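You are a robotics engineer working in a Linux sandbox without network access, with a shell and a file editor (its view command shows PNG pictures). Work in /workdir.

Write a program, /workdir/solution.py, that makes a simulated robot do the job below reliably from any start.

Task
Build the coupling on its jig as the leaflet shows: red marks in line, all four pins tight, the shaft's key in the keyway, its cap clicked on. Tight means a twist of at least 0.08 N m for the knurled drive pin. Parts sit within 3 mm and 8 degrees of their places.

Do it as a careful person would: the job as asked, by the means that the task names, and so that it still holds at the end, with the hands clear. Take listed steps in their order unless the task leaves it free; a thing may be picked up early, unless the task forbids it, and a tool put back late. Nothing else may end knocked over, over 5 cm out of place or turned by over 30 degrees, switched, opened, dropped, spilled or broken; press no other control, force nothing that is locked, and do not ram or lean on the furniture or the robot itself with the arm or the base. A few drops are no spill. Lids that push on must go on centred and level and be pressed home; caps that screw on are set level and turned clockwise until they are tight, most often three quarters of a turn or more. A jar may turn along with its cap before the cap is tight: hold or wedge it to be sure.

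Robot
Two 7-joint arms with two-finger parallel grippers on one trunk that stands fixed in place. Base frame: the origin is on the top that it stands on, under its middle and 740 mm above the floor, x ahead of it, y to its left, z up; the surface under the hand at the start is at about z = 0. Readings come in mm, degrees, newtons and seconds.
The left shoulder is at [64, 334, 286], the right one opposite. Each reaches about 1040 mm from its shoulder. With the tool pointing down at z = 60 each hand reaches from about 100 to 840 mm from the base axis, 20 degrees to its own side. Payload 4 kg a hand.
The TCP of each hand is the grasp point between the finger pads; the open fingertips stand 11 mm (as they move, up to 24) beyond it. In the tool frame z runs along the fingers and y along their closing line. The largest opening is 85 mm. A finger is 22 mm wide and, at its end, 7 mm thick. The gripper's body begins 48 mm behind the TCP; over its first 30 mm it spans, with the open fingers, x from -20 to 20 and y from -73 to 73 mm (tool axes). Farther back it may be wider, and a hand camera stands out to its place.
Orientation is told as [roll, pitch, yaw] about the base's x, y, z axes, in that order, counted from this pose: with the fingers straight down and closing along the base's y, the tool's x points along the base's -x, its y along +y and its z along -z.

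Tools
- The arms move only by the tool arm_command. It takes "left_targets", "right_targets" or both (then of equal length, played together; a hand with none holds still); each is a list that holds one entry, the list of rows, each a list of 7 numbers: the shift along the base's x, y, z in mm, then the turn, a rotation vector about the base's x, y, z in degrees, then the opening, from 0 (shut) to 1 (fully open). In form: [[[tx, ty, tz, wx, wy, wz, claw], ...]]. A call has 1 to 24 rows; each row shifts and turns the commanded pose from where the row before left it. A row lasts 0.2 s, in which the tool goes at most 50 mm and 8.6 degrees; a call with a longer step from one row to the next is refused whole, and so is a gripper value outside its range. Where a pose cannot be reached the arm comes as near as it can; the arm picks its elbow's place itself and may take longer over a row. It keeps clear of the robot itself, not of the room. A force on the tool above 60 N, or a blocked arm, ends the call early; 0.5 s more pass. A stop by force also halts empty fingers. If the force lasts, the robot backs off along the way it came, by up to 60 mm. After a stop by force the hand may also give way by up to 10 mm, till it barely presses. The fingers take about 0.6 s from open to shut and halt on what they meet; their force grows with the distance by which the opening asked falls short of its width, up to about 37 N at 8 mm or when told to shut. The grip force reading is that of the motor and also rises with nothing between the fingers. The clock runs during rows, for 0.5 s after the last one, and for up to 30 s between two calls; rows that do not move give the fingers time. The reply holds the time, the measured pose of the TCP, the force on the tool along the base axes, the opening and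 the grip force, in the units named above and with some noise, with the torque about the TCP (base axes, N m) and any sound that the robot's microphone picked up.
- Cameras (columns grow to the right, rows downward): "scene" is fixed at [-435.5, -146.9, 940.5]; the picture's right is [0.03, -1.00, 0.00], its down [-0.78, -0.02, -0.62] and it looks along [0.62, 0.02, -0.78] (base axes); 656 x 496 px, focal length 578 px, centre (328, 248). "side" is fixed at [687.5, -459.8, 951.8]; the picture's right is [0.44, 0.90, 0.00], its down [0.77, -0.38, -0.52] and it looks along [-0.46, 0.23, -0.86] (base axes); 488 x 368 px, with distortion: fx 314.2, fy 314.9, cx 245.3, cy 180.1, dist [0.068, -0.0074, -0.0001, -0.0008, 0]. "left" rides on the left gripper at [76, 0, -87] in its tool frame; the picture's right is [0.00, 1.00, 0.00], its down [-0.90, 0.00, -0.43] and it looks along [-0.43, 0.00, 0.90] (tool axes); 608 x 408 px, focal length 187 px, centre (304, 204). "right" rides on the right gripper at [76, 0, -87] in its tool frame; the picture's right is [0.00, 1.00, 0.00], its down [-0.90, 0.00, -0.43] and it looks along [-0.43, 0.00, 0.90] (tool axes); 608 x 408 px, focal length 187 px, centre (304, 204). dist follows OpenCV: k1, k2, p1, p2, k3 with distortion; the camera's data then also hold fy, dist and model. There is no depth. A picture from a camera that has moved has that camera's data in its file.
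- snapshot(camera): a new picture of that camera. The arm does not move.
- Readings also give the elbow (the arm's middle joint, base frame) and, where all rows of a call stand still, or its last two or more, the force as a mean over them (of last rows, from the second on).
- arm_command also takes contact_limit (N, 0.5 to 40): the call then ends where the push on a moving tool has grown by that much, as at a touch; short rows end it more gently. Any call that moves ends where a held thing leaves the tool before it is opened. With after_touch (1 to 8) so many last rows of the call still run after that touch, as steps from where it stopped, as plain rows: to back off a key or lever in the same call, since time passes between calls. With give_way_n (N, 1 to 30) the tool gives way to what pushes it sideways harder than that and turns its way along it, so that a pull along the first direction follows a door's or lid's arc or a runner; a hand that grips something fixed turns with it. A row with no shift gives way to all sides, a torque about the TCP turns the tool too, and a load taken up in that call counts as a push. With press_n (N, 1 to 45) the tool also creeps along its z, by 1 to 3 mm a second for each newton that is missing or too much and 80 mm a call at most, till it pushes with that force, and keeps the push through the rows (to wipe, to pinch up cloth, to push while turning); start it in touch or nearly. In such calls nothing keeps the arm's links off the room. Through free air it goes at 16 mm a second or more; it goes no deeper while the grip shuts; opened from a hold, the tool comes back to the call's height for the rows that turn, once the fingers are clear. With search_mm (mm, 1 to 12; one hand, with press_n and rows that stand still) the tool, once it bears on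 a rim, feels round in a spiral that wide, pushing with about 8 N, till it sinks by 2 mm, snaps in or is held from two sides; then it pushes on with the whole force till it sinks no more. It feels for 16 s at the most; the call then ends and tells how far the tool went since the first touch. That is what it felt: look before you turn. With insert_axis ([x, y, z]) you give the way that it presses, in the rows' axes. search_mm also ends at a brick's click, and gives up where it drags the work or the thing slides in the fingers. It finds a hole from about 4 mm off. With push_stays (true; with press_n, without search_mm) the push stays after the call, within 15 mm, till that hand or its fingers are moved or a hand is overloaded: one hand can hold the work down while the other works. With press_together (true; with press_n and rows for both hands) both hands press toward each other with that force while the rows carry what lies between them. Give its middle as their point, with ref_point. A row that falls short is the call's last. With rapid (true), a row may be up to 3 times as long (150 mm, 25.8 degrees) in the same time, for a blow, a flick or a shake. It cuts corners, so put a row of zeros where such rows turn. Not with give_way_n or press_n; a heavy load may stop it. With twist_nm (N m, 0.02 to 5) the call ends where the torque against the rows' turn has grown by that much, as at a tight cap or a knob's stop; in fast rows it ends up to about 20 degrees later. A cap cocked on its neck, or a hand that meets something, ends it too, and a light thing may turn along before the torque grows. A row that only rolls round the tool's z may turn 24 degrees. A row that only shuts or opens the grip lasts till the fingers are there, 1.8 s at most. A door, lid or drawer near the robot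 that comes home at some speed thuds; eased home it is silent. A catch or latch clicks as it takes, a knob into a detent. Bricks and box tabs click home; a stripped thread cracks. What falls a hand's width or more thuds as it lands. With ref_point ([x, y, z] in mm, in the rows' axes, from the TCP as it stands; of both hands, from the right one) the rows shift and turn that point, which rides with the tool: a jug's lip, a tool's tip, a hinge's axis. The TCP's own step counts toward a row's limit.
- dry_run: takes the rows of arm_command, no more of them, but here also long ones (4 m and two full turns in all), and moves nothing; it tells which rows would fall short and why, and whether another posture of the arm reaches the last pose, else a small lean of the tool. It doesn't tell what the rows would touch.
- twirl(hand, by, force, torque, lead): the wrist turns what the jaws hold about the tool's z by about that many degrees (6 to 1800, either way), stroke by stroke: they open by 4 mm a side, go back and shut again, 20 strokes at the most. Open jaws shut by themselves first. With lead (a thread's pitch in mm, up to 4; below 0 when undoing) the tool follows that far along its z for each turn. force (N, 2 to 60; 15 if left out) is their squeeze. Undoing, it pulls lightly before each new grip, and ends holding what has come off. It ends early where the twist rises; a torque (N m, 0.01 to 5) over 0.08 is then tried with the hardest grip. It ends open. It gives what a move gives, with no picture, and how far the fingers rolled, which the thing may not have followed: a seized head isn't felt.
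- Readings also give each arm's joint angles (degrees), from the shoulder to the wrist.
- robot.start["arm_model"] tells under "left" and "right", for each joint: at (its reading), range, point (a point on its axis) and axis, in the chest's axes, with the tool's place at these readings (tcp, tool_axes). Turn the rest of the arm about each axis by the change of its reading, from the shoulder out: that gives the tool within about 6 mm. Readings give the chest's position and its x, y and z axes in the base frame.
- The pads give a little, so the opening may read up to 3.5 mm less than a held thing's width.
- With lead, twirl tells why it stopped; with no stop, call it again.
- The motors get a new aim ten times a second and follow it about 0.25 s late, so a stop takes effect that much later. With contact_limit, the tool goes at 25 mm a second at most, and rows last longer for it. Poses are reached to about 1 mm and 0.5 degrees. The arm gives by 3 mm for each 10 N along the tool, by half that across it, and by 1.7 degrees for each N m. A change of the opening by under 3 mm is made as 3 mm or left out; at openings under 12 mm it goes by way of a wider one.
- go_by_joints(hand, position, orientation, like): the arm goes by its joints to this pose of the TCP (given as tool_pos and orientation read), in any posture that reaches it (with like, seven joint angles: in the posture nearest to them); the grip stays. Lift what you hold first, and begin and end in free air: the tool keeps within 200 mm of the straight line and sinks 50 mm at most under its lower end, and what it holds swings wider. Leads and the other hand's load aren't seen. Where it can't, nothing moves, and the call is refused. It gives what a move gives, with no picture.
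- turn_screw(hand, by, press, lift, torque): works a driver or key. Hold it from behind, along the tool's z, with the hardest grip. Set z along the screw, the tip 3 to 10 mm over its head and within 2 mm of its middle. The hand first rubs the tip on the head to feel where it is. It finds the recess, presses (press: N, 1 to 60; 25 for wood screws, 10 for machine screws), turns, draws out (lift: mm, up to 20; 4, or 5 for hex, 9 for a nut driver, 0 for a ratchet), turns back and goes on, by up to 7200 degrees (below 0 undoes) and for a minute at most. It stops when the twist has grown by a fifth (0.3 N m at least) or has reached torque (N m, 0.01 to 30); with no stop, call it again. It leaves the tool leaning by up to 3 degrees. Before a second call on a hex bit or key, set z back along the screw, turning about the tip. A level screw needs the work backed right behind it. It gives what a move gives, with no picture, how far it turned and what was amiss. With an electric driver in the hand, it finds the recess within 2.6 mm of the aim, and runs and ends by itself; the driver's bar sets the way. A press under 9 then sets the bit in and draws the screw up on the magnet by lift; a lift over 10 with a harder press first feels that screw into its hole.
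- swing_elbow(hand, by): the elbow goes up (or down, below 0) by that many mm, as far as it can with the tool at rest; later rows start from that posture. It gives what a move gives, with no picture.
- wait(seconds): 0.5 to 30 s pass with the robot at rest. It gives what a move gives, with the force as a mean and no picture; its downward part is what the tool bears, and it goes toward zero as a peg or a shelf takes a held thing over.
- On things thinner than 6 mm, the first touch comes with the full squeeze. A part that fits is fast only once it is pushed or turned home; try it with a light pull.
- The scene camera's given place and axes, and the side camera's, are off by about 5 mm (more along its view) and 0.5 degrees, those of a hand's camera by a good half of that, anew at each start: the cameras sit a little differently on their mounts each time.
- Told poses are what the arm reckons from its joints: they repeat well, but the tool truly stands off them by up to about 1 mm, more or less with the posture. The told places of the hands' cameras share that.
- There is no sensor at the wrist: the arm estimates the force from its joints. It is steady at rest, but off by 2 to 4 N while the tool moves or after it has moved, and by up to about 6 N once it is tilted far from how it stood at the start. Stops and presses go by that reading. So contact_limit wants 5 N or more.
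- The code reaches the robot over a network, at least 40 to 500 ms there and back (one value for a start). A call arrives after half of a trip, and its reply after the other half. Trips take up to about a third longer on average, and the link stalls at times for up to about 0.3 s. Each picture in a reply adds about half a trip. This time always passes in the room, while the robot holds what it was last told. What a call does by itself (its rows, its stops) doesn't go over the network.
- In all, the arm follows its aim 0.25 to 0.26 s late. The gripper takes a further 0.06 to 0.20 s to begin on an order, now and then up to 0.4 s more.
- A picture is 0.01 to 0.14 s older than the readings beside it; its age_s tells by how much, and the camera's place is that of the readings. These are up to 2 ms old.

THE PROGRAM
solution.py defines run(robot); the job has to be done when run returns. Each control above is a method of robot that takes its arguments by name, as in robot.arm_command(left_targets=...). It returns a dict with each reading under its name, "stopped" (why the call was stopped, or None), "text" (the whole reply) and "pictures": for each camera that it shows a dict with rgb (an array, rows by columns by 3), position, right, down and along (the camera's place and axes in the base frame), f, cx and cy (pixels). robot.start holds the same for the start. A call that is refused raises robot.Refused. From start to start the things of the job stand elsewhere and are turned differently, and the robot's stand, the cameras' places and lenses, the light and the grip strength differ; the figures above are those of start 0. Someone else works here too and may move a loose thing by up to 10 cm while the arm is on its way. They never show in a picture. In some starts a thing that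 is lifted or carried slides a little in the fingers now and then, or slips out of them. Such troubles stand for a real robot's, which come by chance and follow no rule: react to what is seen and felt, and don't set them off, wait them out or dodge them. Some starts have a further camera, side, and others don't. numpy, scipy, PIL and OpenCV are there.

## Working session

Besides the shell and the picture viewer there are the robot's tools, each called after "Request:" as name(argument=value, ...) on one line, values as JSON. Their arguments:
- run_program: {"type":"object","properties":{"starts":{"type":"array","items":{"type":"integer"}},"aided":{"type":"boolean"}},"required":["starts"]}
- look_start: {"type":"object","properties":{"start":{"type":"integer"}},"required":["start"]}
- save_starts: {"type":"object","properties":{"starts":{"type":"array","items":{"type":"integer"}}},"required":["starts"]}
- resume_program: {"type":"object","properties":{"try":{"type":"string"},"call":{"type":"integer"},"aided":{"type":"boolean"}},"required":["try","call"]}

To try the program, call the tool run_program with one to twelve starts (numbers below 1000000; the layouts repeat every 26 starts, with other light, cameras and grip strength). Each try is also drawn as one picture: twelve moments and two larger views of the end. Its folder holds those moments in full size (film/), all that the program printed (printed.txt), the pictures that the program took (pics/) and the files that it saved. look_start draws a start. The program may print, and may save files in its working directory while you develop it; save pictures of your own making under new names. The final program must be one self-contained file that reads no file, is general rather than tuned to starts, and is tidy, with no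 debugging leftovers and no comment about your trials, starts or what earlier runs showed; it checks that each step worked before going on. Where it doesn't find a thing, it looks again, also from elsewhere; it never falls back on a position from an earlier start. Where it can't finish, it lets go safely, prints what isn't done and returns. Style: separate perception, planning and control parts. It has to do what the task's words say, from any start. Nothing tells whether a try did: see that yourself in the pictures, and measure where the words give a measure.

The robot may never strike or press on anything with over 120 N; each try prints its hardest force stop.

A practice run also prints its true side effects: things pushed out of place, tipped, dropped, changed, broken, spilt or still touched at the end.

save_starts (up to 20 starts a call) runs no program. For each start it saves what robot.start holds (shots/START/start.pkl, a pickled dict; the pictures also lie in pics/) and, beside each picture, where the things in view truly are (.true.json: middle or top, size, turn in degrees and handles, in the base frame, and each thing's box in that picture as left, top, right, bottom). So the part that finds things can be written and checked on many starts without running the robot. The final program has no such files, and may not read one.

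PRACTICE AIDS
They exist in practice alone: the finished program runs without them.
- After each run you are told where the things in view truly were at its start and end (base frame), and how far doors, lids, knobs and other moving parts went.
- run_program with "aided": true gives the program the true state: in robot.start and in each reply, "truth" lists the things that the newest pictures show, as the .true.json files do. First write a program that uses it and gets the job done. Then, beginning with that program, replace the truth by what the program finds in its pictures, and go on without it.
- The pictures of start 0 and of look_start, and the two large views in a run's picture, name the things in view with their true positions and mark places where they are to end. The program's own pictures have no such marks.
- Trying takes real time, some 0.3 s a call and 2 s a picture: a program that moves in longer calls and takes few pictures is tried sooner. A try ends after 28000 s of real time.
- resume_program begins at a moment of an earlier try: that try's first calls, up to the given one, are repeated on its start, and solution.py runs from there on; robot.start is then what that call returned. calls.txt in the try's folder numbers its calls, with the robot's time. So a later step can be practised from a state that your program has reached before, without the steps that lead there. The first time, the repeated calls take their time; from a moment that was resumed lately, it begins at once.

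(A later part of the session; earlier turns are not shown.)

```bash
cd /workdir && cat src/40_arm.py src/50_plan.py
```

```text
# ======================================================================================
# Planning: the robot's shape and kinematics, obstacles, paths and grasps
# ======================================================================================

FINGER_HALF_WIDTH = 11.0
FULL_OPENING = 85.0


def fingertip_reach(opening):
    """How far the fingertips stand beyond the TCP; the fingers ride on parallel links."""
    return np.sqrt(56.8 ** 2 - (opening / 2 - 5.5) ** 2) - 32.2


def hand_spheres(opening):
    """Spheres (x, y, z, radius) in the tool frame that cover the hand and the wrist."""
    tip, jaw = fingertip_reach(opening), opening / 2
    spheres = [(0, 0, -112, 40), (0, 0, -150, 41), (0, 0, -190, 39), (0, 0, -230, 39), (0, 0, -270, 44),
               (84, 0, -103, 24), (55, 0, -118, 12), (-45, 0, -92, 20), (-45, 0, -117, 20)]
    for s in (-1, 1):
        spheres += [(x, s * (jaw + 5.5), tip - back, 5.5) for x in (-5.5, 5.5) for back in (5.5, 15, 25, 35)]
        spheres += [(0, s * (jaw + 16), tip - 52, 15), (0, s * (jaw / 2 + 36), tip / 2 - 62, 17),
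                    (0, s * 55, -75, 19), (0, s * 18, -70, 22), (62, s * 24, -152, 26)]
    return np.array(spheres, float)


class Block:
    """A convex obstacle, given by its faces as (outward normal, offset) in the frame of a pose."""

    def __init__(self, pose, faces, margin):
        faces = np.array(faces, float)
        self.normals = faces[:, :3] @ pose[:3, :3].T
        self.offsets = faces[:, 3] + self.normals @ pose[:3, 3] + margin

    @classmethod
    def box(cls, pose, length, width, height, margin):
        return cls(pose, [(1, 0, 0, length / 2), (-1, 0, 0, length / 2), (0, 1, 0, width / 2),
                          (0, -1, 0, width / 2), (0, 0, 1, height)], margin)

    def gap(self, points):
        return (points @ self.normals.T - self.offsets).max(-1)


class Post:
    """An upright cylinder."""

    def __init__(self, centre, radius, top, margin):
        self.centre, self.radius, self.top = np.array(centre[:2], float), radius + margin, top + margin

    def gap(self, points):
        side = np.hypot(points[..., 0] - self.centre[0], points[..., 1] - self.centre[1]) - self.radius
        above = points[..., 2] - self.top
        return np.where((side > 0) & (above > 0), np.hypot(side, above), np.maximum(side, above))


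def segment_gap(points, a, b):
    along = b - a
    t = ((points - a) * along).sum(-1) / np.maximum((along * along).sum(-1), 1e-9)
    return np.linalg.norm(points - a - np.clip(t, 0, 1)[..., None] * along, axis=-1)


class Rod:
    """A cylinder with round ends."""

    def __init__(self, a, b, radius, margin):
        self.a, self.b, self.radius = np.array(a, float), np.array(b, float), radius + margin

    def gap(self, points):
        return segment_gap(points, self.a, self.b) - self.radius


def least_gap(solids, centres, radii, cap=40.0):
    """The smallest gap, up to the cap, between each set of spheres (... x n x 3) and the solids."""
    least = np.full(centres.shape[:-2], cap)
    middle = centres.mean(-2)
    extent = (np.linalg.norm(centres - middle[..., None, :], axis=-1) + radii).max(-1)
    for solid in solids:
        near = solid.gap(middle) - extent < least
        if near.any():
            least[near] = np.minimum(least[near], (solid.gap(centres[near]) - radii).min(-1))
    return least


FLOOR = Block(np.eye(4), [(0, 0, 1, 0)], 0.5)
HEADROOM = Block(np.eye(4), [(0, 0, 1, SHAFT.length)], 4.0)  # no loose part stands higher
SELF_MARGIN = 15.0
MAST = [Post((0, 0), 52, 50, SELF_MARGIN),
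        Block.box(upright((-12, 0, 0)), 190, 68, 114, SELF_MARGIN),
        Rod((0, 0, 110), (-150, 0, 680), 24, SELF_MARGIN),
        Rod((-150, 0, 700), (-150, 0, 900), 100, SELF_MARGIN)]


class ArmModel:
    """Kinematics and rough shape of one arm; all methods take many postures at once."""

    JOINT_AXES = (2, 1, 2, 1, 2, 1, 2)
    # Links as (joints before it, both ends as (sideways, up) in the stretched arm, radius).
    LINKS = ((0, (0, 0), (0, 200), 47), (1, (-22, 286), (32, 286), 50), (2, (32, 300), (12, 470), 46),
             (3, (12, 470), (32, 690), 46), (3, (-22, 706), (32, 706), 50), (4, (-20, 720), (0, 880), 42),
             (5, (0, 880), (-15, 1010), 37), (5, (-20, 1021), (20, 1021), 40))

    def __init__(self, start, side):
        model = start["arm_model"][side]
        chest = make_pose(start["chest position"], np.array(start["chest axes"], float).T)
        carry, self.points, self.signs = chest, [], []
        for axis, point, at, index in zip(model["axis"], model["point"], model["at"], self.JOINT_AXES):
            self.points.append(apply(carry, [point])[0])
            self.signs.append(np.sign((carry[:3, :3] @ axis)[index]))
            back = Rotation.from_rotvec(-at * unit(axis), degrees=True).as_matrix()
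            carry = carry @ make_pose(point - back @ point, back)
        self.points, self.signs = np.array(self.points), np.array(self.signs)
        self.tool = carry @ make_pose(model["tcp"], np.array(model["tool_axes"], float).T)
        self.tool[:3, :3] = np.round(self.tool[:3, :3])
        self.low, self.high = np.array(model["range"], float).T
        self.base = np.array([*self.points[0, :2], 0.0])
        self.shoulder = self.base + UP * self.points[1, 2]
        self.upper, self.fore, self.hand = np.diff([*self.points[[1, 3, 5], 2], self.tool[2, 3]])
        outward = np.sign(self.points[2, 1] - self.points[0, 1])
        self.link_ends = np.array([[self.base + (0, outward * y, z) for y, z in ends] for _, *ends, _ in self.LINKS])
        self.link_radii = np.array([link[3] for link in self.LINKS], float)

    def frames(self, joints):
        """How each link, from the base out, is moved from its place in the stretched arm."""
        frames = [np.broadcast_to(np.eye(4), joints.shape[:-1] + (4, 4))]
        for k, index in enumerate(self.JOINT_AXES):
            turn = spin(index, self.signs[k] * joints[..., k])
            frames.append(frames[-1] @ make_pose(self.points[k] - turn @ self.points[k], turn))
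        return frames

    def forward(self, joints):
        return self.frames(joints)[-1] @ self.tool

    def links(self, frames):
        return np.stack([apply(frames[link[0]], ends) for link, ends in zip(self.LINKS, self.link_ends)], -3)

    def joint_room(self, joints):
        return np.minimum(joints - self.low, self.high - joints).min(-1)

    def inverse(self, poses, swivel, shoulder_flip, wrist_flip):
        """Joint angles for tool poses with the elbow swung by swivel, and whether they reach them."""
        aim = poses[..., :3, 3] - self.hand * poses[..., :3, 2]
        for _ in range(4):
            joints = self._inverse_without_offsets(aim, poses[..., :3, :3], swivel, shoulder_flip, wrist_flip)
            miss = poses[..., :3, 3] - self.forward(joints)[..., :3, 3]
            aim = aim + miss
        return joints, np.linalg.norm(miss, axis=-1) < 1.5

    def _inverse_without_offsets(self, wrist, axes, swivel, shoulder_flip, wrist_flip):
        span = np.linalg.norm(wrist - self.shoulder, axis=-1, keepdims=True)
        out = (wrist - self.shoulder) / span
        span = np.clip(span, self.upper - self.fore + 1, self.upper + self.fore - 1)
        along = (self.upper ** 2 - self.fore ** 2 + span ** 2) / (2 * span)
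        high = unit(UP - out * out[..., 2:])
        swivel = np.radians(swivel)[..., None]
        upper = along * out + np.sqrt(self.upper ** 2 - along ** 2) * (
            np.cos(swivel) * high + np.sin(swivel) * np.cross(out, high))
        fore = unit(span * out - upper)
        a1 = azimuth_of(upper) + 180.0 * shoulder_flip
        a2 = np.degrees(np.arccos(np.clip(upper[..., 2] / self.upper, -1, 1))) * (1 - 2 * shoulder_flip)
        frame = spin(2, a1) @ spin(1, a2)
        local = np.einsum("...ji,...j->...i", frame, fore)
        a3, a4 = azimuth_of(local), np.degrees(np.arccos(np.clip(local[..., 2], -1, 1)))
        rest = np.swapaxes(frame @ spin(2, a3) @ spin(1, a4), -1, -2) @ axes @ self.tool[:3, :3].T
        a5 = azimuth_of(rest[..., 2]) + 180.0 * wrist_flip
        a6 = np.degrees(np.arccos(np.clip(rest[..., 2, 2], -1, 1))) * (1 - 2 * wrist_flip)
        a7 = np.degrees(np.arctan2(rest[..., 2, 1], -rest[..., 2, 0])) + 180.0 * wrist_flip
        return wrap(np.stack([a1, a2, a3, a4, a5, a6, a7], -1) * self.signs)

    def follow(self, joints, poses):
        """The postures that the arm passes as its tool goes to the poses with least joint motion."""
        for _ in range(5):
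            frames = self.frames(joints)
            tool = frames[-1] @ self.tool
            axes = np.stack([s * f[..., :3, i] for f, i, s in zip(frames, self.JOINT_AXES, self.signs)], -2)
            pivots = np.stack([apply(f, [p])[..., 0, :] for f, p in zip(frames, self.points)], -2)
            jacobian = np.concatenate([np.cross(axes, tool[..., None, :3, 3] - pivots) / 300.0, axes], -1)
            turn = 0.5 * np.cross(tool[..., :3, :3], poses[..., :3, :3], axis=-2).sum(-1)
            miss = np.concatenate([(poses[..., :3, 3] - tool[..., :3, 3]) / 300.0, turn], -1)
            normal = np.swapaxes(jacobian, -1, -2) @ jacobian + 1e-4 * np.eye(6)
            joints = joints + np.degrees(jacobian @ np.linalg.solve(normal, miss[..., None]))[..., 0]
        return joints, np.linalg.norm(miss, axis=-1) < 0.003


def part_solids(part, margin=2.0):
    if part.lying:
        return [Rod(part.point(z0 + min(r, (z1 - z0) / 2) / 2), part.point(z1 - min(r, (z1 - z0) / 2) / 2), r, margin)
                for r, z0, z1 in part.kind.profile]
    return [Post(part.middle, r, max(part.point(z0)[2], part.point(z1)[2]), margin) for r, z0, z1 in part.kind.profile]


def part_spheres(kind, in_hand):
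    """Spheres in the tool frame that cover a held part."""
    spheres = []
    for radius, z0, z1 in kind.profile:
        if radius > z1 - z0:
            spheres += [(*p, 9.0) for r in (radius - 7, radius / 2) for p in circle(r, (z0 + z1) / 2, int(r / 2.5) + 3)]
        else:
            spheres += [(0, 0, z, radius + 1) for z in np.linspace(z0 + radius / 2, z1 - radius / 2, 4)]
    spheres = np.array(spheres, float)
    return np.column_stack([apply(in_hand, spheres[:, :3]), spheres[:, 3]])


@dataclass
class Reach:
    """One way for an arm to do something: the tool poses in turn, and the posture at the first."""
    side: str
    poses: np.ndarray
    joints: np.ndarray
    cost: float
    index: int


class Planner:
    """Finds postures and paths that keep clear of the room, the parts and the robot itself."""

    POSTURES = grid([0, -20, 20, -42, 42, -65, 65], [0, 1], [0, 1])
    FOLDS = ((-28, 100), (-20, 90), (-10, 80), (8, 72))  # shoulder and elbow angles that keep the hand high and near
    ROOMY = 20.0  # a gap beyond this is as good as any

    def __init__(self, start, station):
        self.station = station
        self.models = {side: ArmModel(start, side) for side in SIDES}
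        self.joints = {side: np.array(start[f"{side}_joint angles"], float) for side in SIDES}
        self.camera_place = {side: apply(np.linalg.inv(self.models[side].forward(self.joints[side])),
                                         [start["pictures"][side]["position"]])[0] for side in SIDES}
        self.rest = {}
        self.random = np.random.default_rng(0)

    # ---- obstacles

    def furniture(self):
        station = self.station
        _, depth, height = LEAFLET
        slope = unit([height, 0, depth])
        return [Block(station.leaflet, [(*slope, slope[0] * depth / 2), (-1, 0, 0, depth / 2), (0, 0, 1, height),
                                        (0, 1, 0, LEAFLET[0] / 2), (0, -1, 0, LEAFLET[0] / 2)], 12.0),
                Block(station.jig, [(1, 0, 0, -station.wall)], 40.0),
                Block(station.jig, [(1, 0, 0, STOCK_DEPTH - station.wall), (0, 0, 1, STOCK_HEIGHT)], 10.0)]

    def bench_solids(self, without=()):
        jig = self.station.jig
        solids = [Post(jig[:3, 3], FLANGE_RADIUS, JIG_TOP, 1.0)]
        solids += [Block.box(jig @ upright((x, y, 0)), *size, 1.5) for x, y, *size in (JIG_PLATE, *RACKS)]
        if not self.station.parts:
            return solids + [HEADROOM]
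        return solids + [s for part in self.station.parts if part not in without for s in part_solids(part)]

    def arm_solids(self, side, joints):
        model = self.models[side]
        frames = model.frames(joints)
        rods = [Rod(a, b, r, SELF_MARGIN) for (a, b), r in zip(model.links(frames), model.link_radii)]
        wrist, palm, left, right = apply(frames[-1] @ model.tool, [(0, 0, -300), (25, 0, -130), (0, 45, -20), (0, -45, -20)])
        return rods + [Rod(wrist, palm, 55, SELF_MARGIN), Rod(palm, left, 60, SELF_MARGIN), Rod(palm, right, 60, SELF_MARGIN),
                       Rod(palm, palm, 90, SELF_MARGIN)]

    def large_solids(self, side, other_at_rest=True):
        other = other_side(side)
        joints = self.rest[other] if other_at_rest and other in self.rest else self.joints[other]
        return self.furniture() + MAST + self.arm_solids(other, joints)

    def robot_spheres(self, openings):
        """Spheres that cover the whole robot as it stands, to tell what it hides in a picture."""
        pole = MAST[2]
        spheres = [(*p, 24) for p in np.linspace(pole.a, pole.b, 30)] + [(0, 0, 12, 52), (0, 0, 60, 45)]
        spheres += [(*p, 16) for p in grid(np.linspace(-92, 68, 9), [-19, 0, 19], [103])]
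        for side, model in self.models.items():
            frames, hand = model.frames(self.joints[side]), hand_spheres(openings[side])
            spheres += [(*p, r) for ends, r in zip(model.links(frames), model.link_radii) for p in np.linspace(*ends, 8)]
            spheres += list(np.column_stack([apply(frames[-1] @ model.tool, hand[:, :3]), hand[:, 3]]))
        return np.array(spheres)

    # ---- gaps

    def hand_gap(self, poses, spheres, solids):
        centres = apply(poses, spheres[:, :3])
        return least_gap(solids, centres, spheres[:, 3])

    def limb_gap(self, side, joints, spheres, large):
        """The gap of the arm's links to large things, and of its hand to its own links."""
        model = self.models[side]
        frames = model.frames(joints)
        ends = model.links(frames)
        shares = np.linspace(0, 1, 4)[:, None]
        centres = ends[..., 2:, None, 0, :] * (1 - shares) + ends[..., 2:, None, 1, :] * shares
        radii = np.repeat(model.link_radii[2:], len(shares))
        centres = centres.reshape(joints.shape[:-1] + (len(radii), 3))
        gap = np.minimum(least_gap(large, centres, radii), (centres[..., 2] - radii).min(-1) - 80.0)
        hand = apply(frames[-1] @ model.tool, spheres[:, :3])
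        for k in range(4):
            own = segment_gap(hand, ends[..., k, None, 0, :], ends[..., k, None, 1, :]) - spheres[:, 3]
            gap = np.minimum(gap, own.min(-1) - model.link_radii[k] - SELF_MARGIN)
        return gap

    # ---- postures

    def reach(self, side, poses, spheres, solids, costs=0.0, limit=40):
        """Ways to pass the tool poses of each row (n x k x 4 x 4) in one posture, the best first.

        spheres holds the hand's spheres for each of the k poses."""
        model, large = self.models[side], self.large_solids(side)
        wrists = poses[..., :3, 3] - model.hand * poses[..., :3, 2]
        span = np.linalg.norm(wrists - model.shoulder, axis=-1)
        rows = np.flatnonzero(((span > 245) & (span < model.upper + model.fore - 4)).all(-1))
        costs = np.broadcast_to(costs, len(poses))
        gap = np.full(len(rows), self.ROOMY)
        for k in reversed(range(poses.shape[1])):
            gap = np.minimum(gap, self.hand_gap(poses[rows, k], spheres[k], solids + large))
            rows, gap = rows[gap >= 0], gap[gap >= 0]
        costs = costs[rows] + 1.5 * (1 - gap / self.ROOMY) ** 4
        order = np.argsort(costs, kind="stable")
        found = []
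        for first in range(0, len(order), 60):
            batch = order[first:first + 60]
            joints, cost = self._postures(side, poses[rows[batch]], spheres[-1], large)
            found += [Reach(side, poses[rows[b]], q, c + costs[b], rows[b])
                      for b, q, c in zip(batch, joints, cost) if np.isfinite(c)]
            if len(found) >= limit:
                break
        return sorted(found, key=lambda way: way.cost)

    def _postures(self, side, poses, spheres, large):
        model, count = self.models[side], len(self.POSTURES)
        options = np.tile(self.POSTURES, (len(poses), 1))
        row = np.repeat(np.arange(len(poses)), count)
        first, ok = model.inverse(poses[row, 0], *options.T)
        cost = (options[:, 0] / 45) ** 2 + 0.5 * options[:, 1] + 0.3 * options[:, 2]
        cost += np.abs(first - self.joints[side]).max(-1) / 250
        alive = np.flatnonzero(ok)
        joints = first[alive]
        for k in range(poses.shape[1]):
            if k:
                joints, ok = model.follow(joints, poses[row[alive], k])
                alive, joints = alive[ok], joints[ok]
            room = np.minimum(model.joint_room(joints) + 4.0 * (joints[:, 3] > 130), np.abs(joints[:, 5]) - 6.0)
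            room = np.minimum(room, np.minimum(joints[:, 3] - 6.0, model.joint_room(joints) * 3))
            alive, joints, room = alive[room > 6], joints[room > 6], room[room > 6]
            gap = self.limb_gap(side, joints, spheres, large)
            cost[alive] += (np.maximum(0, 1 - room / 25) ** 2 * 2 + np.maximum(0, 1 - gap / 40) ** 2 * 2) / poses.shape[1]
            alive, joints = alive[gap >= 0], joints[gap >= 0]
        total = np.full(len(row), np.inf)
        total[alive] = cost[alive]
        best = total.reshape(-1, count).argmin(-1) + count * np.arange(len(poses))
        return first[best], total[best]

    def viewpoint(self, side, target, aim, spheres, heading=None, lean=0.0):
        """The best pose from which the target lies at the aim, a point of the tool frame; or None."""
        options = grid(np.arange(0, 360, 15), np.arange(-45, 61, 15))
        poses = tool_pose((0, 0, 0), *options.T)
        poses[:, :3, 3] = target - apply(poses, [aim])[:, 0]
        costs = ((options[:, 1] - lean) / 20) ** 2
        if heading is not None:
            costs += (wrap(options[:, 0] - heading) / 30) ** 2
        eyes = apply(poses, [self.camera_place[side]])
        lines = eyes + np.linspace(0, 0.95, 12)[:, None] * (target - eyes)
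        blockers = [self.furniture()[0], *MAST, *(Post(m.base, 47, 330, 10.0) for m in self.models.values())]
        costs += 6.0 * (least_gap(blockers, lines, np.zeros(12)) < -5)
        ways = self.reach(side, poses[:, None], [spheres], self.bench_solids() + [HEADROOM], costs, limit=12)
        return ways[0] if ways else None

    def choose_rest(self):
        """For each arm a high, folded posture that it can swing to and that points away from the work."""
        spheres, large = hand_spheres(FULL_OPENING), self.furniture() + MAST
        for side, model in self.models.items():
            swings = np.arange(-160, 161, 5.0)
            joints = np.array([[[swing, lean, 0, bend, 0, 100, 0] for swing in swings]
                               for lean, bend in self.FOLDS]) * model.signs
            tool = model.forward(joints)
            gap = np.minimum(self.limb_gap(side, joints, spheres, large), self.hand_gap(tool, spheres, large))
            blocked = np.cumsum(gap < self.ROOMY, axis=1)
            now = np.argmin(np.abs(joints[0, :, 0] - self.joints[side][0]))
            free = (blocked == blocked[:, now, None]) & (gap >= self.ROOMY)
            elbow = model.links(model.frames(joints))[..., 4, 0, :]
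            intrusion = sum(np.exp(-np.linalg.norm((point - busy)[..., :2], axis=-1) / 200)
                            for point in (tool[..., :3, 3], elbow)
                            for busy in (self.station.jig[:3, 3], self.models[other_side(side)].base))
            score = 10 * free + gap / 400 - intrusion - np.abs(swings - swings[now]) / 1500
            self.rest[side] = joints[np.unravel_index(np.argmax(score), score.shape)]

    # ---- paths

    def path(self, side, goal, spheres, solids, clearance):
        """Postures that lead from the present one to the goal in straight joint moves, or None."""
        model, start = self.models[side], self.joints[side]
        large = self.large_solids(side, other_at_rest=False)
        everything = solids + large + [FLOOR]

        def gaps(joints):
            tool = model.forward(joints)
            gap = np.minimum(self.hand_gap(tool, spheres, everything), self.limb_gap(side, joints, spheres, large))
            return np.where(tool[..., 2, 2] < -0.05, gap, -1.0), tool[..., :3, 3]

        end_gaps, end_places = gaps(np.array([start, goal]))

        def clear(a, b):
            a, b = np.broadcast_arrays(a, b)
            ok = np.ones(len(a), bool)
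            steps = int(np.abs((b - a) * [1, 1, 1, 1, 0.6, 0.6, 0.3]).max(initial=0) / 1.5) + 2
            for shares in (np.linspace(0, 1, 7), np.linspace(0, 1, 21), np.linspace(0, 1, steps)):
                gap, place = gaps(a[ok, None] + shares[:, None] * (b - a)[ok, None])
                away = np.linalg.norm(place[..., None, :] - end_places, axis=-1)
                wanted = np.minimum(clearance, (np.minimum(end_gaps, 10.0) - 3.0 + 0.12 * away).min(-1))
                ok[ok] = (gap >= wanted).all(-1)
            return ok

        if clear(start[None], goal)[0]:
            return self._in_short_legs(model, [start, goal])
        for spread in (12.0, 25.0, 45.0):
            shares = self.random.choice([0.0, 0.25, 0.5, 0.75, 1.0], (120, 1))
            vias = start + shares * (goal - start) + self.random.normal(0, spread, (120, 7)) * [1, 0.7, 0.7, 0.7, 0.5, 0.7, 0.5]
            vias = np.vstack([vias, self._withdrawn(model, start), self._withdrawn(model, goal)])
            vias = vias[(model.joint_room(vias) > 6) & (np.abs(vias[:, 5]) > 12) & (vias[:, 3] > 15)]
            outward, inward = vias[clear(start[None], vias)], vias[clear(vias, goal[None])]
            pairs = np.array([(a, b) for a in outward for b in inward]).reshape(-1, 2, 7)
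            legs = np.concatenate([np.broadcast_to(start, (len(pairs), 1, 7)), pairs, np.broadcast_to(goal, (len(pairs), 1, 7))], 1)
            places = model.forward(legs)[..., :3, 3]
            length = (np.abs(np.diff(legs, axis=1)).max(-1) + 0.2 * np.linalg.norm(np.diff(places, axis=1), axis=-1)).sum(-1)
            order = np.argsort(length)[:600]
            for first in range(0, len(order), 40):
                batch = order[first:first + 40]
                ok = clear(pairs[batch, 0], pairs[batch, 1])
                if ok.any():
                    return self._in_short_legs(model, legs[batch[ok][0]])
        return None

    def _withdrawn(self, model, joints):
        """Postures near this one with the tool raised or the arm folded."""
        postures = [[joints[0], lean, 0, bend, 0, np.copysign(100, joints[5]), joints[6]] for lean, bend in self.FOLDS]
        pose = model.forward(joints)
        for height in range(50, 301, 50):
            joints, ok = model.follow(joints, shifted(pose, height * UP))
            postures += [joints] if ok else []
        return np.array(postures)

    @classmethod
    def _in_short_legs(cls, model, postures):
        """Splits legs until each keeps near its chord, as go_by_joints demands."""
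        legs = []
        for a, b in zip(postures, postures[1:]):
            places = model.forward(np.linspace(a, b, 13))[:, :3, 3]
            sink = places[[0, -1], 2].min() - places[:, 2].min()
            if sink > 25 or segment_gap(places, places[0], places[-1]).max() > 110:
                legs += cls._in_short_legs(model, [a, (a + b) / 2, b])
            elif np.abs(b - a).max() > 0.2:
                legs.append(b)
        return legs
```

```bash
cd /workdir && cat src/55_grasp.py src/60_control.py src/70_look.py
```

```text
@dataclass
class Seat:
    """Where a part is to go. The hand lets go of it with the part still so far above that pose."""
    pose: np.ndarray
    entry: float = 0.0  # how far above the pose the part enters its hole
    short: float = 0.0
    on_bench: bool = False


@dataclass
class Transfer:
    pick: Reach  # from the look, down to the grasp, and lifted
    place: Reach  # from the hover, down to the seat, and drawn back
    opening: float
    seat: Seat
    cost: float


LOOK_DISTANCE = 60.0
HOVER_HEIGHT = 42.0
LIFT_HEIGHT = 70.0
RELEASE_PLAY = 9.0


def grasp_poses(part, headings, lean):
    """Tool poses with level jaws on a part, the pads bearing on it as broadly as they can."""
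    kind = part.kind
    if part.lying:
        point = part.point(max(kind.length - 11.0, kind.length / 2))
        depth = min(point[2] - 2.0, 8.0)
    else:
        depth = min((kind.length - kind.grip_from) / 2, 12.0)
        point = np.array([*part.middle[:2], part.middle[2] - kind.length / 2 + kind.grip_from + depth])
    sine, cosine = abs(np.sin(np.radians(lean))), np.cos(np.radians(lean))
    aside = max(0.0, FINGER_HALF_WIDTH - depth / max(2 * sine, 1e-6))
    back = (depth - (FINGER_HALF_WIDTH - aside) * sine) / cosine
    pad = (-np.sign(lean) * aside, 0.0, fingertip_reach(2 * kind.grip_radius) - back)
    poses = tool_pose((0, 0, 0), headings, lean)
    poses[:, :3, 3] = point - apply(poses, [pad])[:, 0]
    return poses


def grasp_families(part):
    """(cost, tool poses) for each way of holding a part; the poses of one family hold it alike."""
    if part.lying:
        foot = azimuth_of(-part.pose[:3, 2])
        options = [(0.0, 0, 45), (0.2, 0, 35), (0.5, 0, 55), (0.6, 0, 22), (0.8, 180, -18), (1.0, 180, 0), (1.6, 0, 0),
                   (2.0, 180, 22), (2.0, 0, -18), (2.5, 180, 45)]
        return [(cost, grasp_poses(part, np.array([foot + turn]), lean)) for cost, turn, lean in options]
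    headings = azimuth_of(part.pose[:3, 0]) + np.arange(0.0, 360.0, 7.5)
    return [(abs(lean) / 15, grasp_poses(part, headings, lean)) for lean in (0, 12, -12, 25, -24, 38, 50, 62)]


def seated_poses(seat, kind):
    """All poses that count as that seat: any turn about the vertical, unless a key or mark fixes it."""
    turns = np.zeros(1) if kind.keyed and not seat.on_bench else np.arange(0.0, 360.0, 15.0)
    return slid(shifted(seat.pose, seat.short * UP), grid([0], [0], turns), apply(seat.pose, [(0, 0, kind.length / 2)])[0])


class TransferPlanner:
    """Chooses the arm, the grasp and the postures that take a part to a seat."""

    def __init__(self, planner):
        self.planner, self.station = planner, planner.station

    def picks(self, side, part, grasps, opening):
        width = 2 * part.kind.grip_radius
        poses = np.stack([*(backed_off(grasps, d) for d in (LOOK_DISTANCE, 30.0, 12.0, 0.0)), grasps,
                          shifted(grasps, 25.0 * UP), shifted(grasps, LIFT_HEIGHT * UP)], 1)
        spheres = [hand_spheres(opening)] * 4 + [hand_spheres(width)] * 3
        return self.planner.reach(side, poses, spheres, self.planner.bench_solids([part]) + [FLOOR], limit=60)

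    def places(self, side, part, seat, tools, in_hand):
        width = 2 * part.kind.grip_radius
        hover = seat.entry - seat.short + (LIFT_HEIGHT if seat.on_bench else HOVER_HEIGHT)
        poses = np.stack([shifted(tools, hover * UP), shifted(tools, hover / 2 * UP), tools,
                          backed_off(tools, 20.0), backed_off(tools, 50.0)], 1)
        loaded = np.vstack([hand_spheres(width), part_spheres(part.kind, in_hand)])
        spheres = [loaded, hand_spheres(width)] + [hand_spheres(width + RELEASE_PLAY)] * 3
        return self.planner.reach(side, poses, spheres, self.planner.bench_solids([part]) + [FLOOR], limit=60)

    def direct(self, part, seat, side_costs):
        """The best transfer in one grasp, or None."""
        best, targets = None, seated_poses(seat, part.kind)
        for grip_cost, grasps in grasp_families(part):
            holds = np.linalg.inv(grasps) @ part.pose
            tilt = np.degrees(np.arccos(np.clip(-(targets[0] @ np.linalg.inv(holds[0]))[2, 2], -1, 1)))
            if not seat.on_bench and tilt > (100.0 if part.lying else 13.0):
                continue
            for side, side_cost in side_costs.items():
                for play, play_cost in ((20.0, 0.0), (12.0, 0.5), (7.0, 1.5)):
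                    cost = grip_cost + side_cost + play_cost
                    if best and best.cost < cost + 0.5:
                        break
                    opening = 2 * part.kind.grip_radius + play
                    picks = self.picks(side, part, grasps, opening)
                    for pick, place in self._paired(side, part, seat, picks, holds, targets):
                        if not best or cost + pick.cost + place.cost < best.cost:
                            best = Transfer(pick, place, opening, seat, cost + pick.cost + place.cost)
                    if picks and part.lying:
                        break
        return best

    def _paired(self, side, part, seat, picks, holds, targets):
        if not picks:
            return []
        if len(targets) > 1:
            hold = holds[picks[0].index]
            return [(picks[0], place) for place in self.places(side, part, seat, targets @ np.linalg.inv(hold), hold)[:1]]
        tools = targets[0] @ np.linalg.inv(holds[[pick.index for pick in picks]])
        return [(picks[place.index], place) for place in self.places(side, part, seat, tools, holds[0])]

    def free_spots(self, part):
        """Clear places on the bench, those that suit both arms first."""
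        planner, jig = self.planner, self.station.jig
        spots = apply(jig, grid(np.arange(-200, 201, 20), np.arange(-400, 401, 20), [0]))
        solids = planner.bench_solids([part]) + planner.furniture() + MAST
        room = least_gap(solids, spots[:, None] + 5 * UP, np.zeros(1), 200.0) - max(part.kind.radius, 25.0)
        spans = np.array([np.linalg.norm(spots - model.base, axis=1) for model in planner.models.values()])
        costs = (((spans - 470) / 200) ** 4).sum(0) + 3 * np.maximum(0, 1 - room / 60) ** 2
        chosen = []
        for k in np.argsort(costs):
            if room[k] > 15 and spans[:, k].min() > 150 and all(np.linalg.norm(spots[k] - s) > 70 for s in chosen):
                chosen.append(spots[k])
        return chosen[:10]

    def staged(self, part, seat, side_costs):
        """A transfer to a spot on the bench from which the part can go to its seat, or None."""
        kind, pose = part.kind, part.pose
        for spot in self.free_spots(part):
            flat = resting_pose(kind, spot, 0.0, self.station.jig)
            first = self.direct(part, Seat(flat, on_bench=True), side_costs)
            if first is None:
                continue
            part.pose = first.place.poses[2] @ np.linalg.inv(first.pick.poses[4]) @ pose
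            second = self.direct(part, seat, side_costs)
            part.pose = pose
            if second:
                return first
        return None

# ======================================================================================
# Control
# ======================================================================================

class Trouble(Exception):
    """A step did not go as planned; the job looks again and retries it."""


class Arms:
    """Moves the arms, keeps their last readings and takes pictures."""

    def __init__(self, robot, planner):
        self.robot, self.planner = robot, planner
        self.reading = robot.start
        self.opening = {side: FULL_OPENING for side in SIDES}
        self.load = {side: np.zeros((0, 4)) for side in SIDES}
        self.resting = set()
        self.camera_fix = {side: np.eye(4) for side in SIDES}

    def call(self, control, **arguments):
        self.reading = getattr(self.robot, control)(**arguments)
        for side in SIDES:
            self.planner.joints[side] = np.array(self.reading[f"{side}_joint angles"], float)
        return self.reading

    def pose(self, side):
        axes = Rotation.from_euler("xyz", self.reading[f"{side}_orientation"], degrees=True).as_matrix()
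        return make_pose(self.reading[f"{side}_tool_pos"], axes @ TOOL_DOWN)

    def width(self, side):
        return self.reading[f"{side}_grip_width"]

    def force(self, side):
        return np.array(self.reading[f"{side}_wrist_force"], float)

    def view_of(self, camera, picture):
        view = View(camera, picture, self.planner.robot_spheres({side: self.width(side) for side in SIDES}))
        self.correct(view)
        if self.planner.station.leaflet is not None:
            view.hide_hull(self.planner.station.leaflet_corners(6.0))
        return view

    def correct(self, view):
        view.pose = view.told @ self.camera_fix.get(view.name, np.eye(4))

    def look(self, camera):
        return self.view_of(camera, self.robot.snapshot(camera=camera)["pictures"][camera])

    def rows(self, side, steps, **options):
        claw = self.opening[side] / FULL_OPENING
        rows = [[*map(float, step), claw] for step in steps]
        for first in range(0, len(rows), 24):
            self.call("arm_command", **{f"{side}_targets": [rows[first:first + 24]]}, **options)
            if self.reading["stopped"]:
                break
        return self.reading["stopped"]

    def move(self, side, target, speed=100.0, **options):
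        """A straight move that starts and ends gently; tells why it was stopped, if it was."""
        pose = self.pose(side)
        step = np.concatenate([target[:3, 3] - pose[:3, 3], turn_between(pose, target)])
        count = int(max(np.linalg.norm(step[:3]) / (0.2 * speed), np.linalg.norm(step[3:]) / 5.0)) + 2
        shares = np.linspace(0, 1, count + 1)
        shares = np.diff(shares - 0.5 * np.sin(2 * np.pi * shares) / (2 * np.pi))
        return self.rows(side, [*(shares[:, None] * step), np.zeros(6)], **options)

    def settle(self, side, target):
        """Takes out what is left between the tool and a pose that it has just gone to."""
        for _ in range(3):
            pose = self.pose(side)
            shift, turn = target[:3, 3] - pose[:3, 3], turn_between(pose, target)
            print('      settle', shift.round(2), turn.round(2))
            if np.linalg.norm(shift) < 0.25 and np.linalg.norm(turn) < 0.25:
                break
            self.rows(side, [np.concatenate([shift, turn]), np.zeros(6), np.zeros(6)])

    def set_opening(self, side, opening):
        self.opening[side] = float(np.clip(opening, 0.0, FULL_OPENING))
        return self.rows(side, np.zeros((2, 6)))

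    def spheres(self, side):
        return np.vstack([hand_spheres(self.width(side)), self.load[side]])

    def travel(self, side, goal, without=()):
        """Takes the arm through free air to a posture, the other arm having made room."""
        other = other_side(side)
        if other not in self.resting:
            self.travel_alone(other, self.planner.rest[other])
        self.resting = {other}
        self.travel_alone(side, goal, without)

    def travel_alone(self, side, goal, without=()):
        model = self.planner.models[side]
        for clearance in (20.0, 10.0, 35.0, 4.0):
            path = self.planner.path(side, goal, self.spheres(side), self.planner.bench_solids(without), clearance)
            if path is None:
                continue
            try:
                for joints in path:
                    pose = model.forward(joints)
                    angles = Rotation.from_matrix(pose[:3, :3] @ TOOL_DOWN).as_euler("xyz", degrees=True)
                    self.call("go_by_joints", hand=side, position=pose[:3, 3].tolist(), orientation=angles.tolist(),
                              like=joints.tolist())
                    if self.reading["stopped"]:
                        raise Trouble(f"the {side} arm was stopped on its way: {self.reading['stopped']}")
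                return
            except self.robot.Refused:
                continue
        raise Trouble(f"no clear way for the {side} arm")



class Eyes:
    """Carries the hand cameras about and keeps what is known of the station up to date."""

    SURVEY = grid([-110, 130], [-400, -140, 120, 380], [0])

    def __init__(self, arms):
        self.arms, self.planner, self.station = arms, arms.planner, arms.planner.station
        self.calibrated = set()

    def find_station(self):
        """Finds the jig, the leaflet and the wall; the hands turn to look about if that is needed."""
        arms, station = self.arms, self.station
        views = [arms.view_of(camera, picture) for camera, picture in arms.reading["pictures"].items()]
        for turns in range(4):
            jig_score, jig = find_jig(views)
            leaflet_score, leaflet = find_leaflet(views, jig)
            if min(jig_score, leaflet_score) > (0.45 if turns < 2 else 0.25):
                station.jig, station.leaflet, station.wall = jig, leaflet, find_back_wall(views, jig)
                return
            for side in SIDES:
                roll = self.planner.joints[side][6] * self.planner.models[side].signs[6]
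                if turns == 0:
                    arms.move(side, shifted(arms.pose(side), 40 * UP))
                    self.sweep = getattr(self, "sweep", {}) | {side: np.sign(roll)}
                pose = arms.pose(side)
                arms.move(side, make_pose(pose[:3, 3], spin(2, 80 * self.sweep[side]) @ pose[:3, :3]))
                views.append(arms.look(side))
        raise Trouble("the jig was not found")

    def look_from(self, way):
        self.arms.travel(way.side, way.joints)
        return self.arms.look(way.side)

    def calibrate(self, side):
        """Finds how the hand camera truly sits, by looking at the jig from all round."""
        top, views = self.station.jig[:3, 3] + JIG_TOP * UP, []
        heading = azimuth_of(top - self.planner.models[side].base)
        for turn, distance, lean in ((-135, 85, 0), (-45, 85, 0), (0, 85, 45), (0, 220, 0), (45, 85, 0), (135, 85, 0), (135, 85, -30)):
            way = self.planner.viewpoint(side, top, (0, 0, distance), self.arms.spheres(side), heading + turn, lean)
            if way:
                views.append(self.look_from(way))
        fix, jig, match = calibrate_camera(views, self.station.jig)
        print(side, 'calibration', fix[:3, 3].round(1), Rotation.from_matrix(fix[:3, :3]).as_rotvec(degrees=True).round(2), jig[:2, 3].round(1), azimuth_of(jig[:3, 0]).round(1), match, len(views))
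        if len(views) < 3 or match < 0.4:
            raise Trouble(f"the {side} camera did not make out the jig")
        self.arms.camera_fix[side], self.station.jig = fix, jig
        self.calibrated.add(side)
        return views

    def survey(self):
        """Both arms look over their share of the bench."""
        jig = self.station.jig
        targets = apply(jig, self.SURVEY)
        distance = {side: np.linalg.norm(model.base - jig[:3, 3]) for side, model in self.planner.models.items()}
        sides = sorted(SIDES, key=distance.get)
        shares, views = {side: [] for side in SIDES}, []
        for target in targets:
            ways = [self.planner.viewpoint(side, target, (35, 0, 230), self.arms.spheres(side)) for side in sides]
            if any(ways):
                shares[min(filter(None, ways), key=lambda way: way.cost).side].append(target)
        for side in sides:
            if side not in self.calibrated:
                views += self.calibrate(side)
            while shares[side]:
                here = self.arms.pose(side)[:3, 3]
                shares[side].sort(key=lambda target: -np.linalg.norm(target - here))
                views.append(self.look_from(self.planner.viewpoint(side, shares[side].pop(), (35, 0, 230), self.arms.spheres(side))))
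        return views
```

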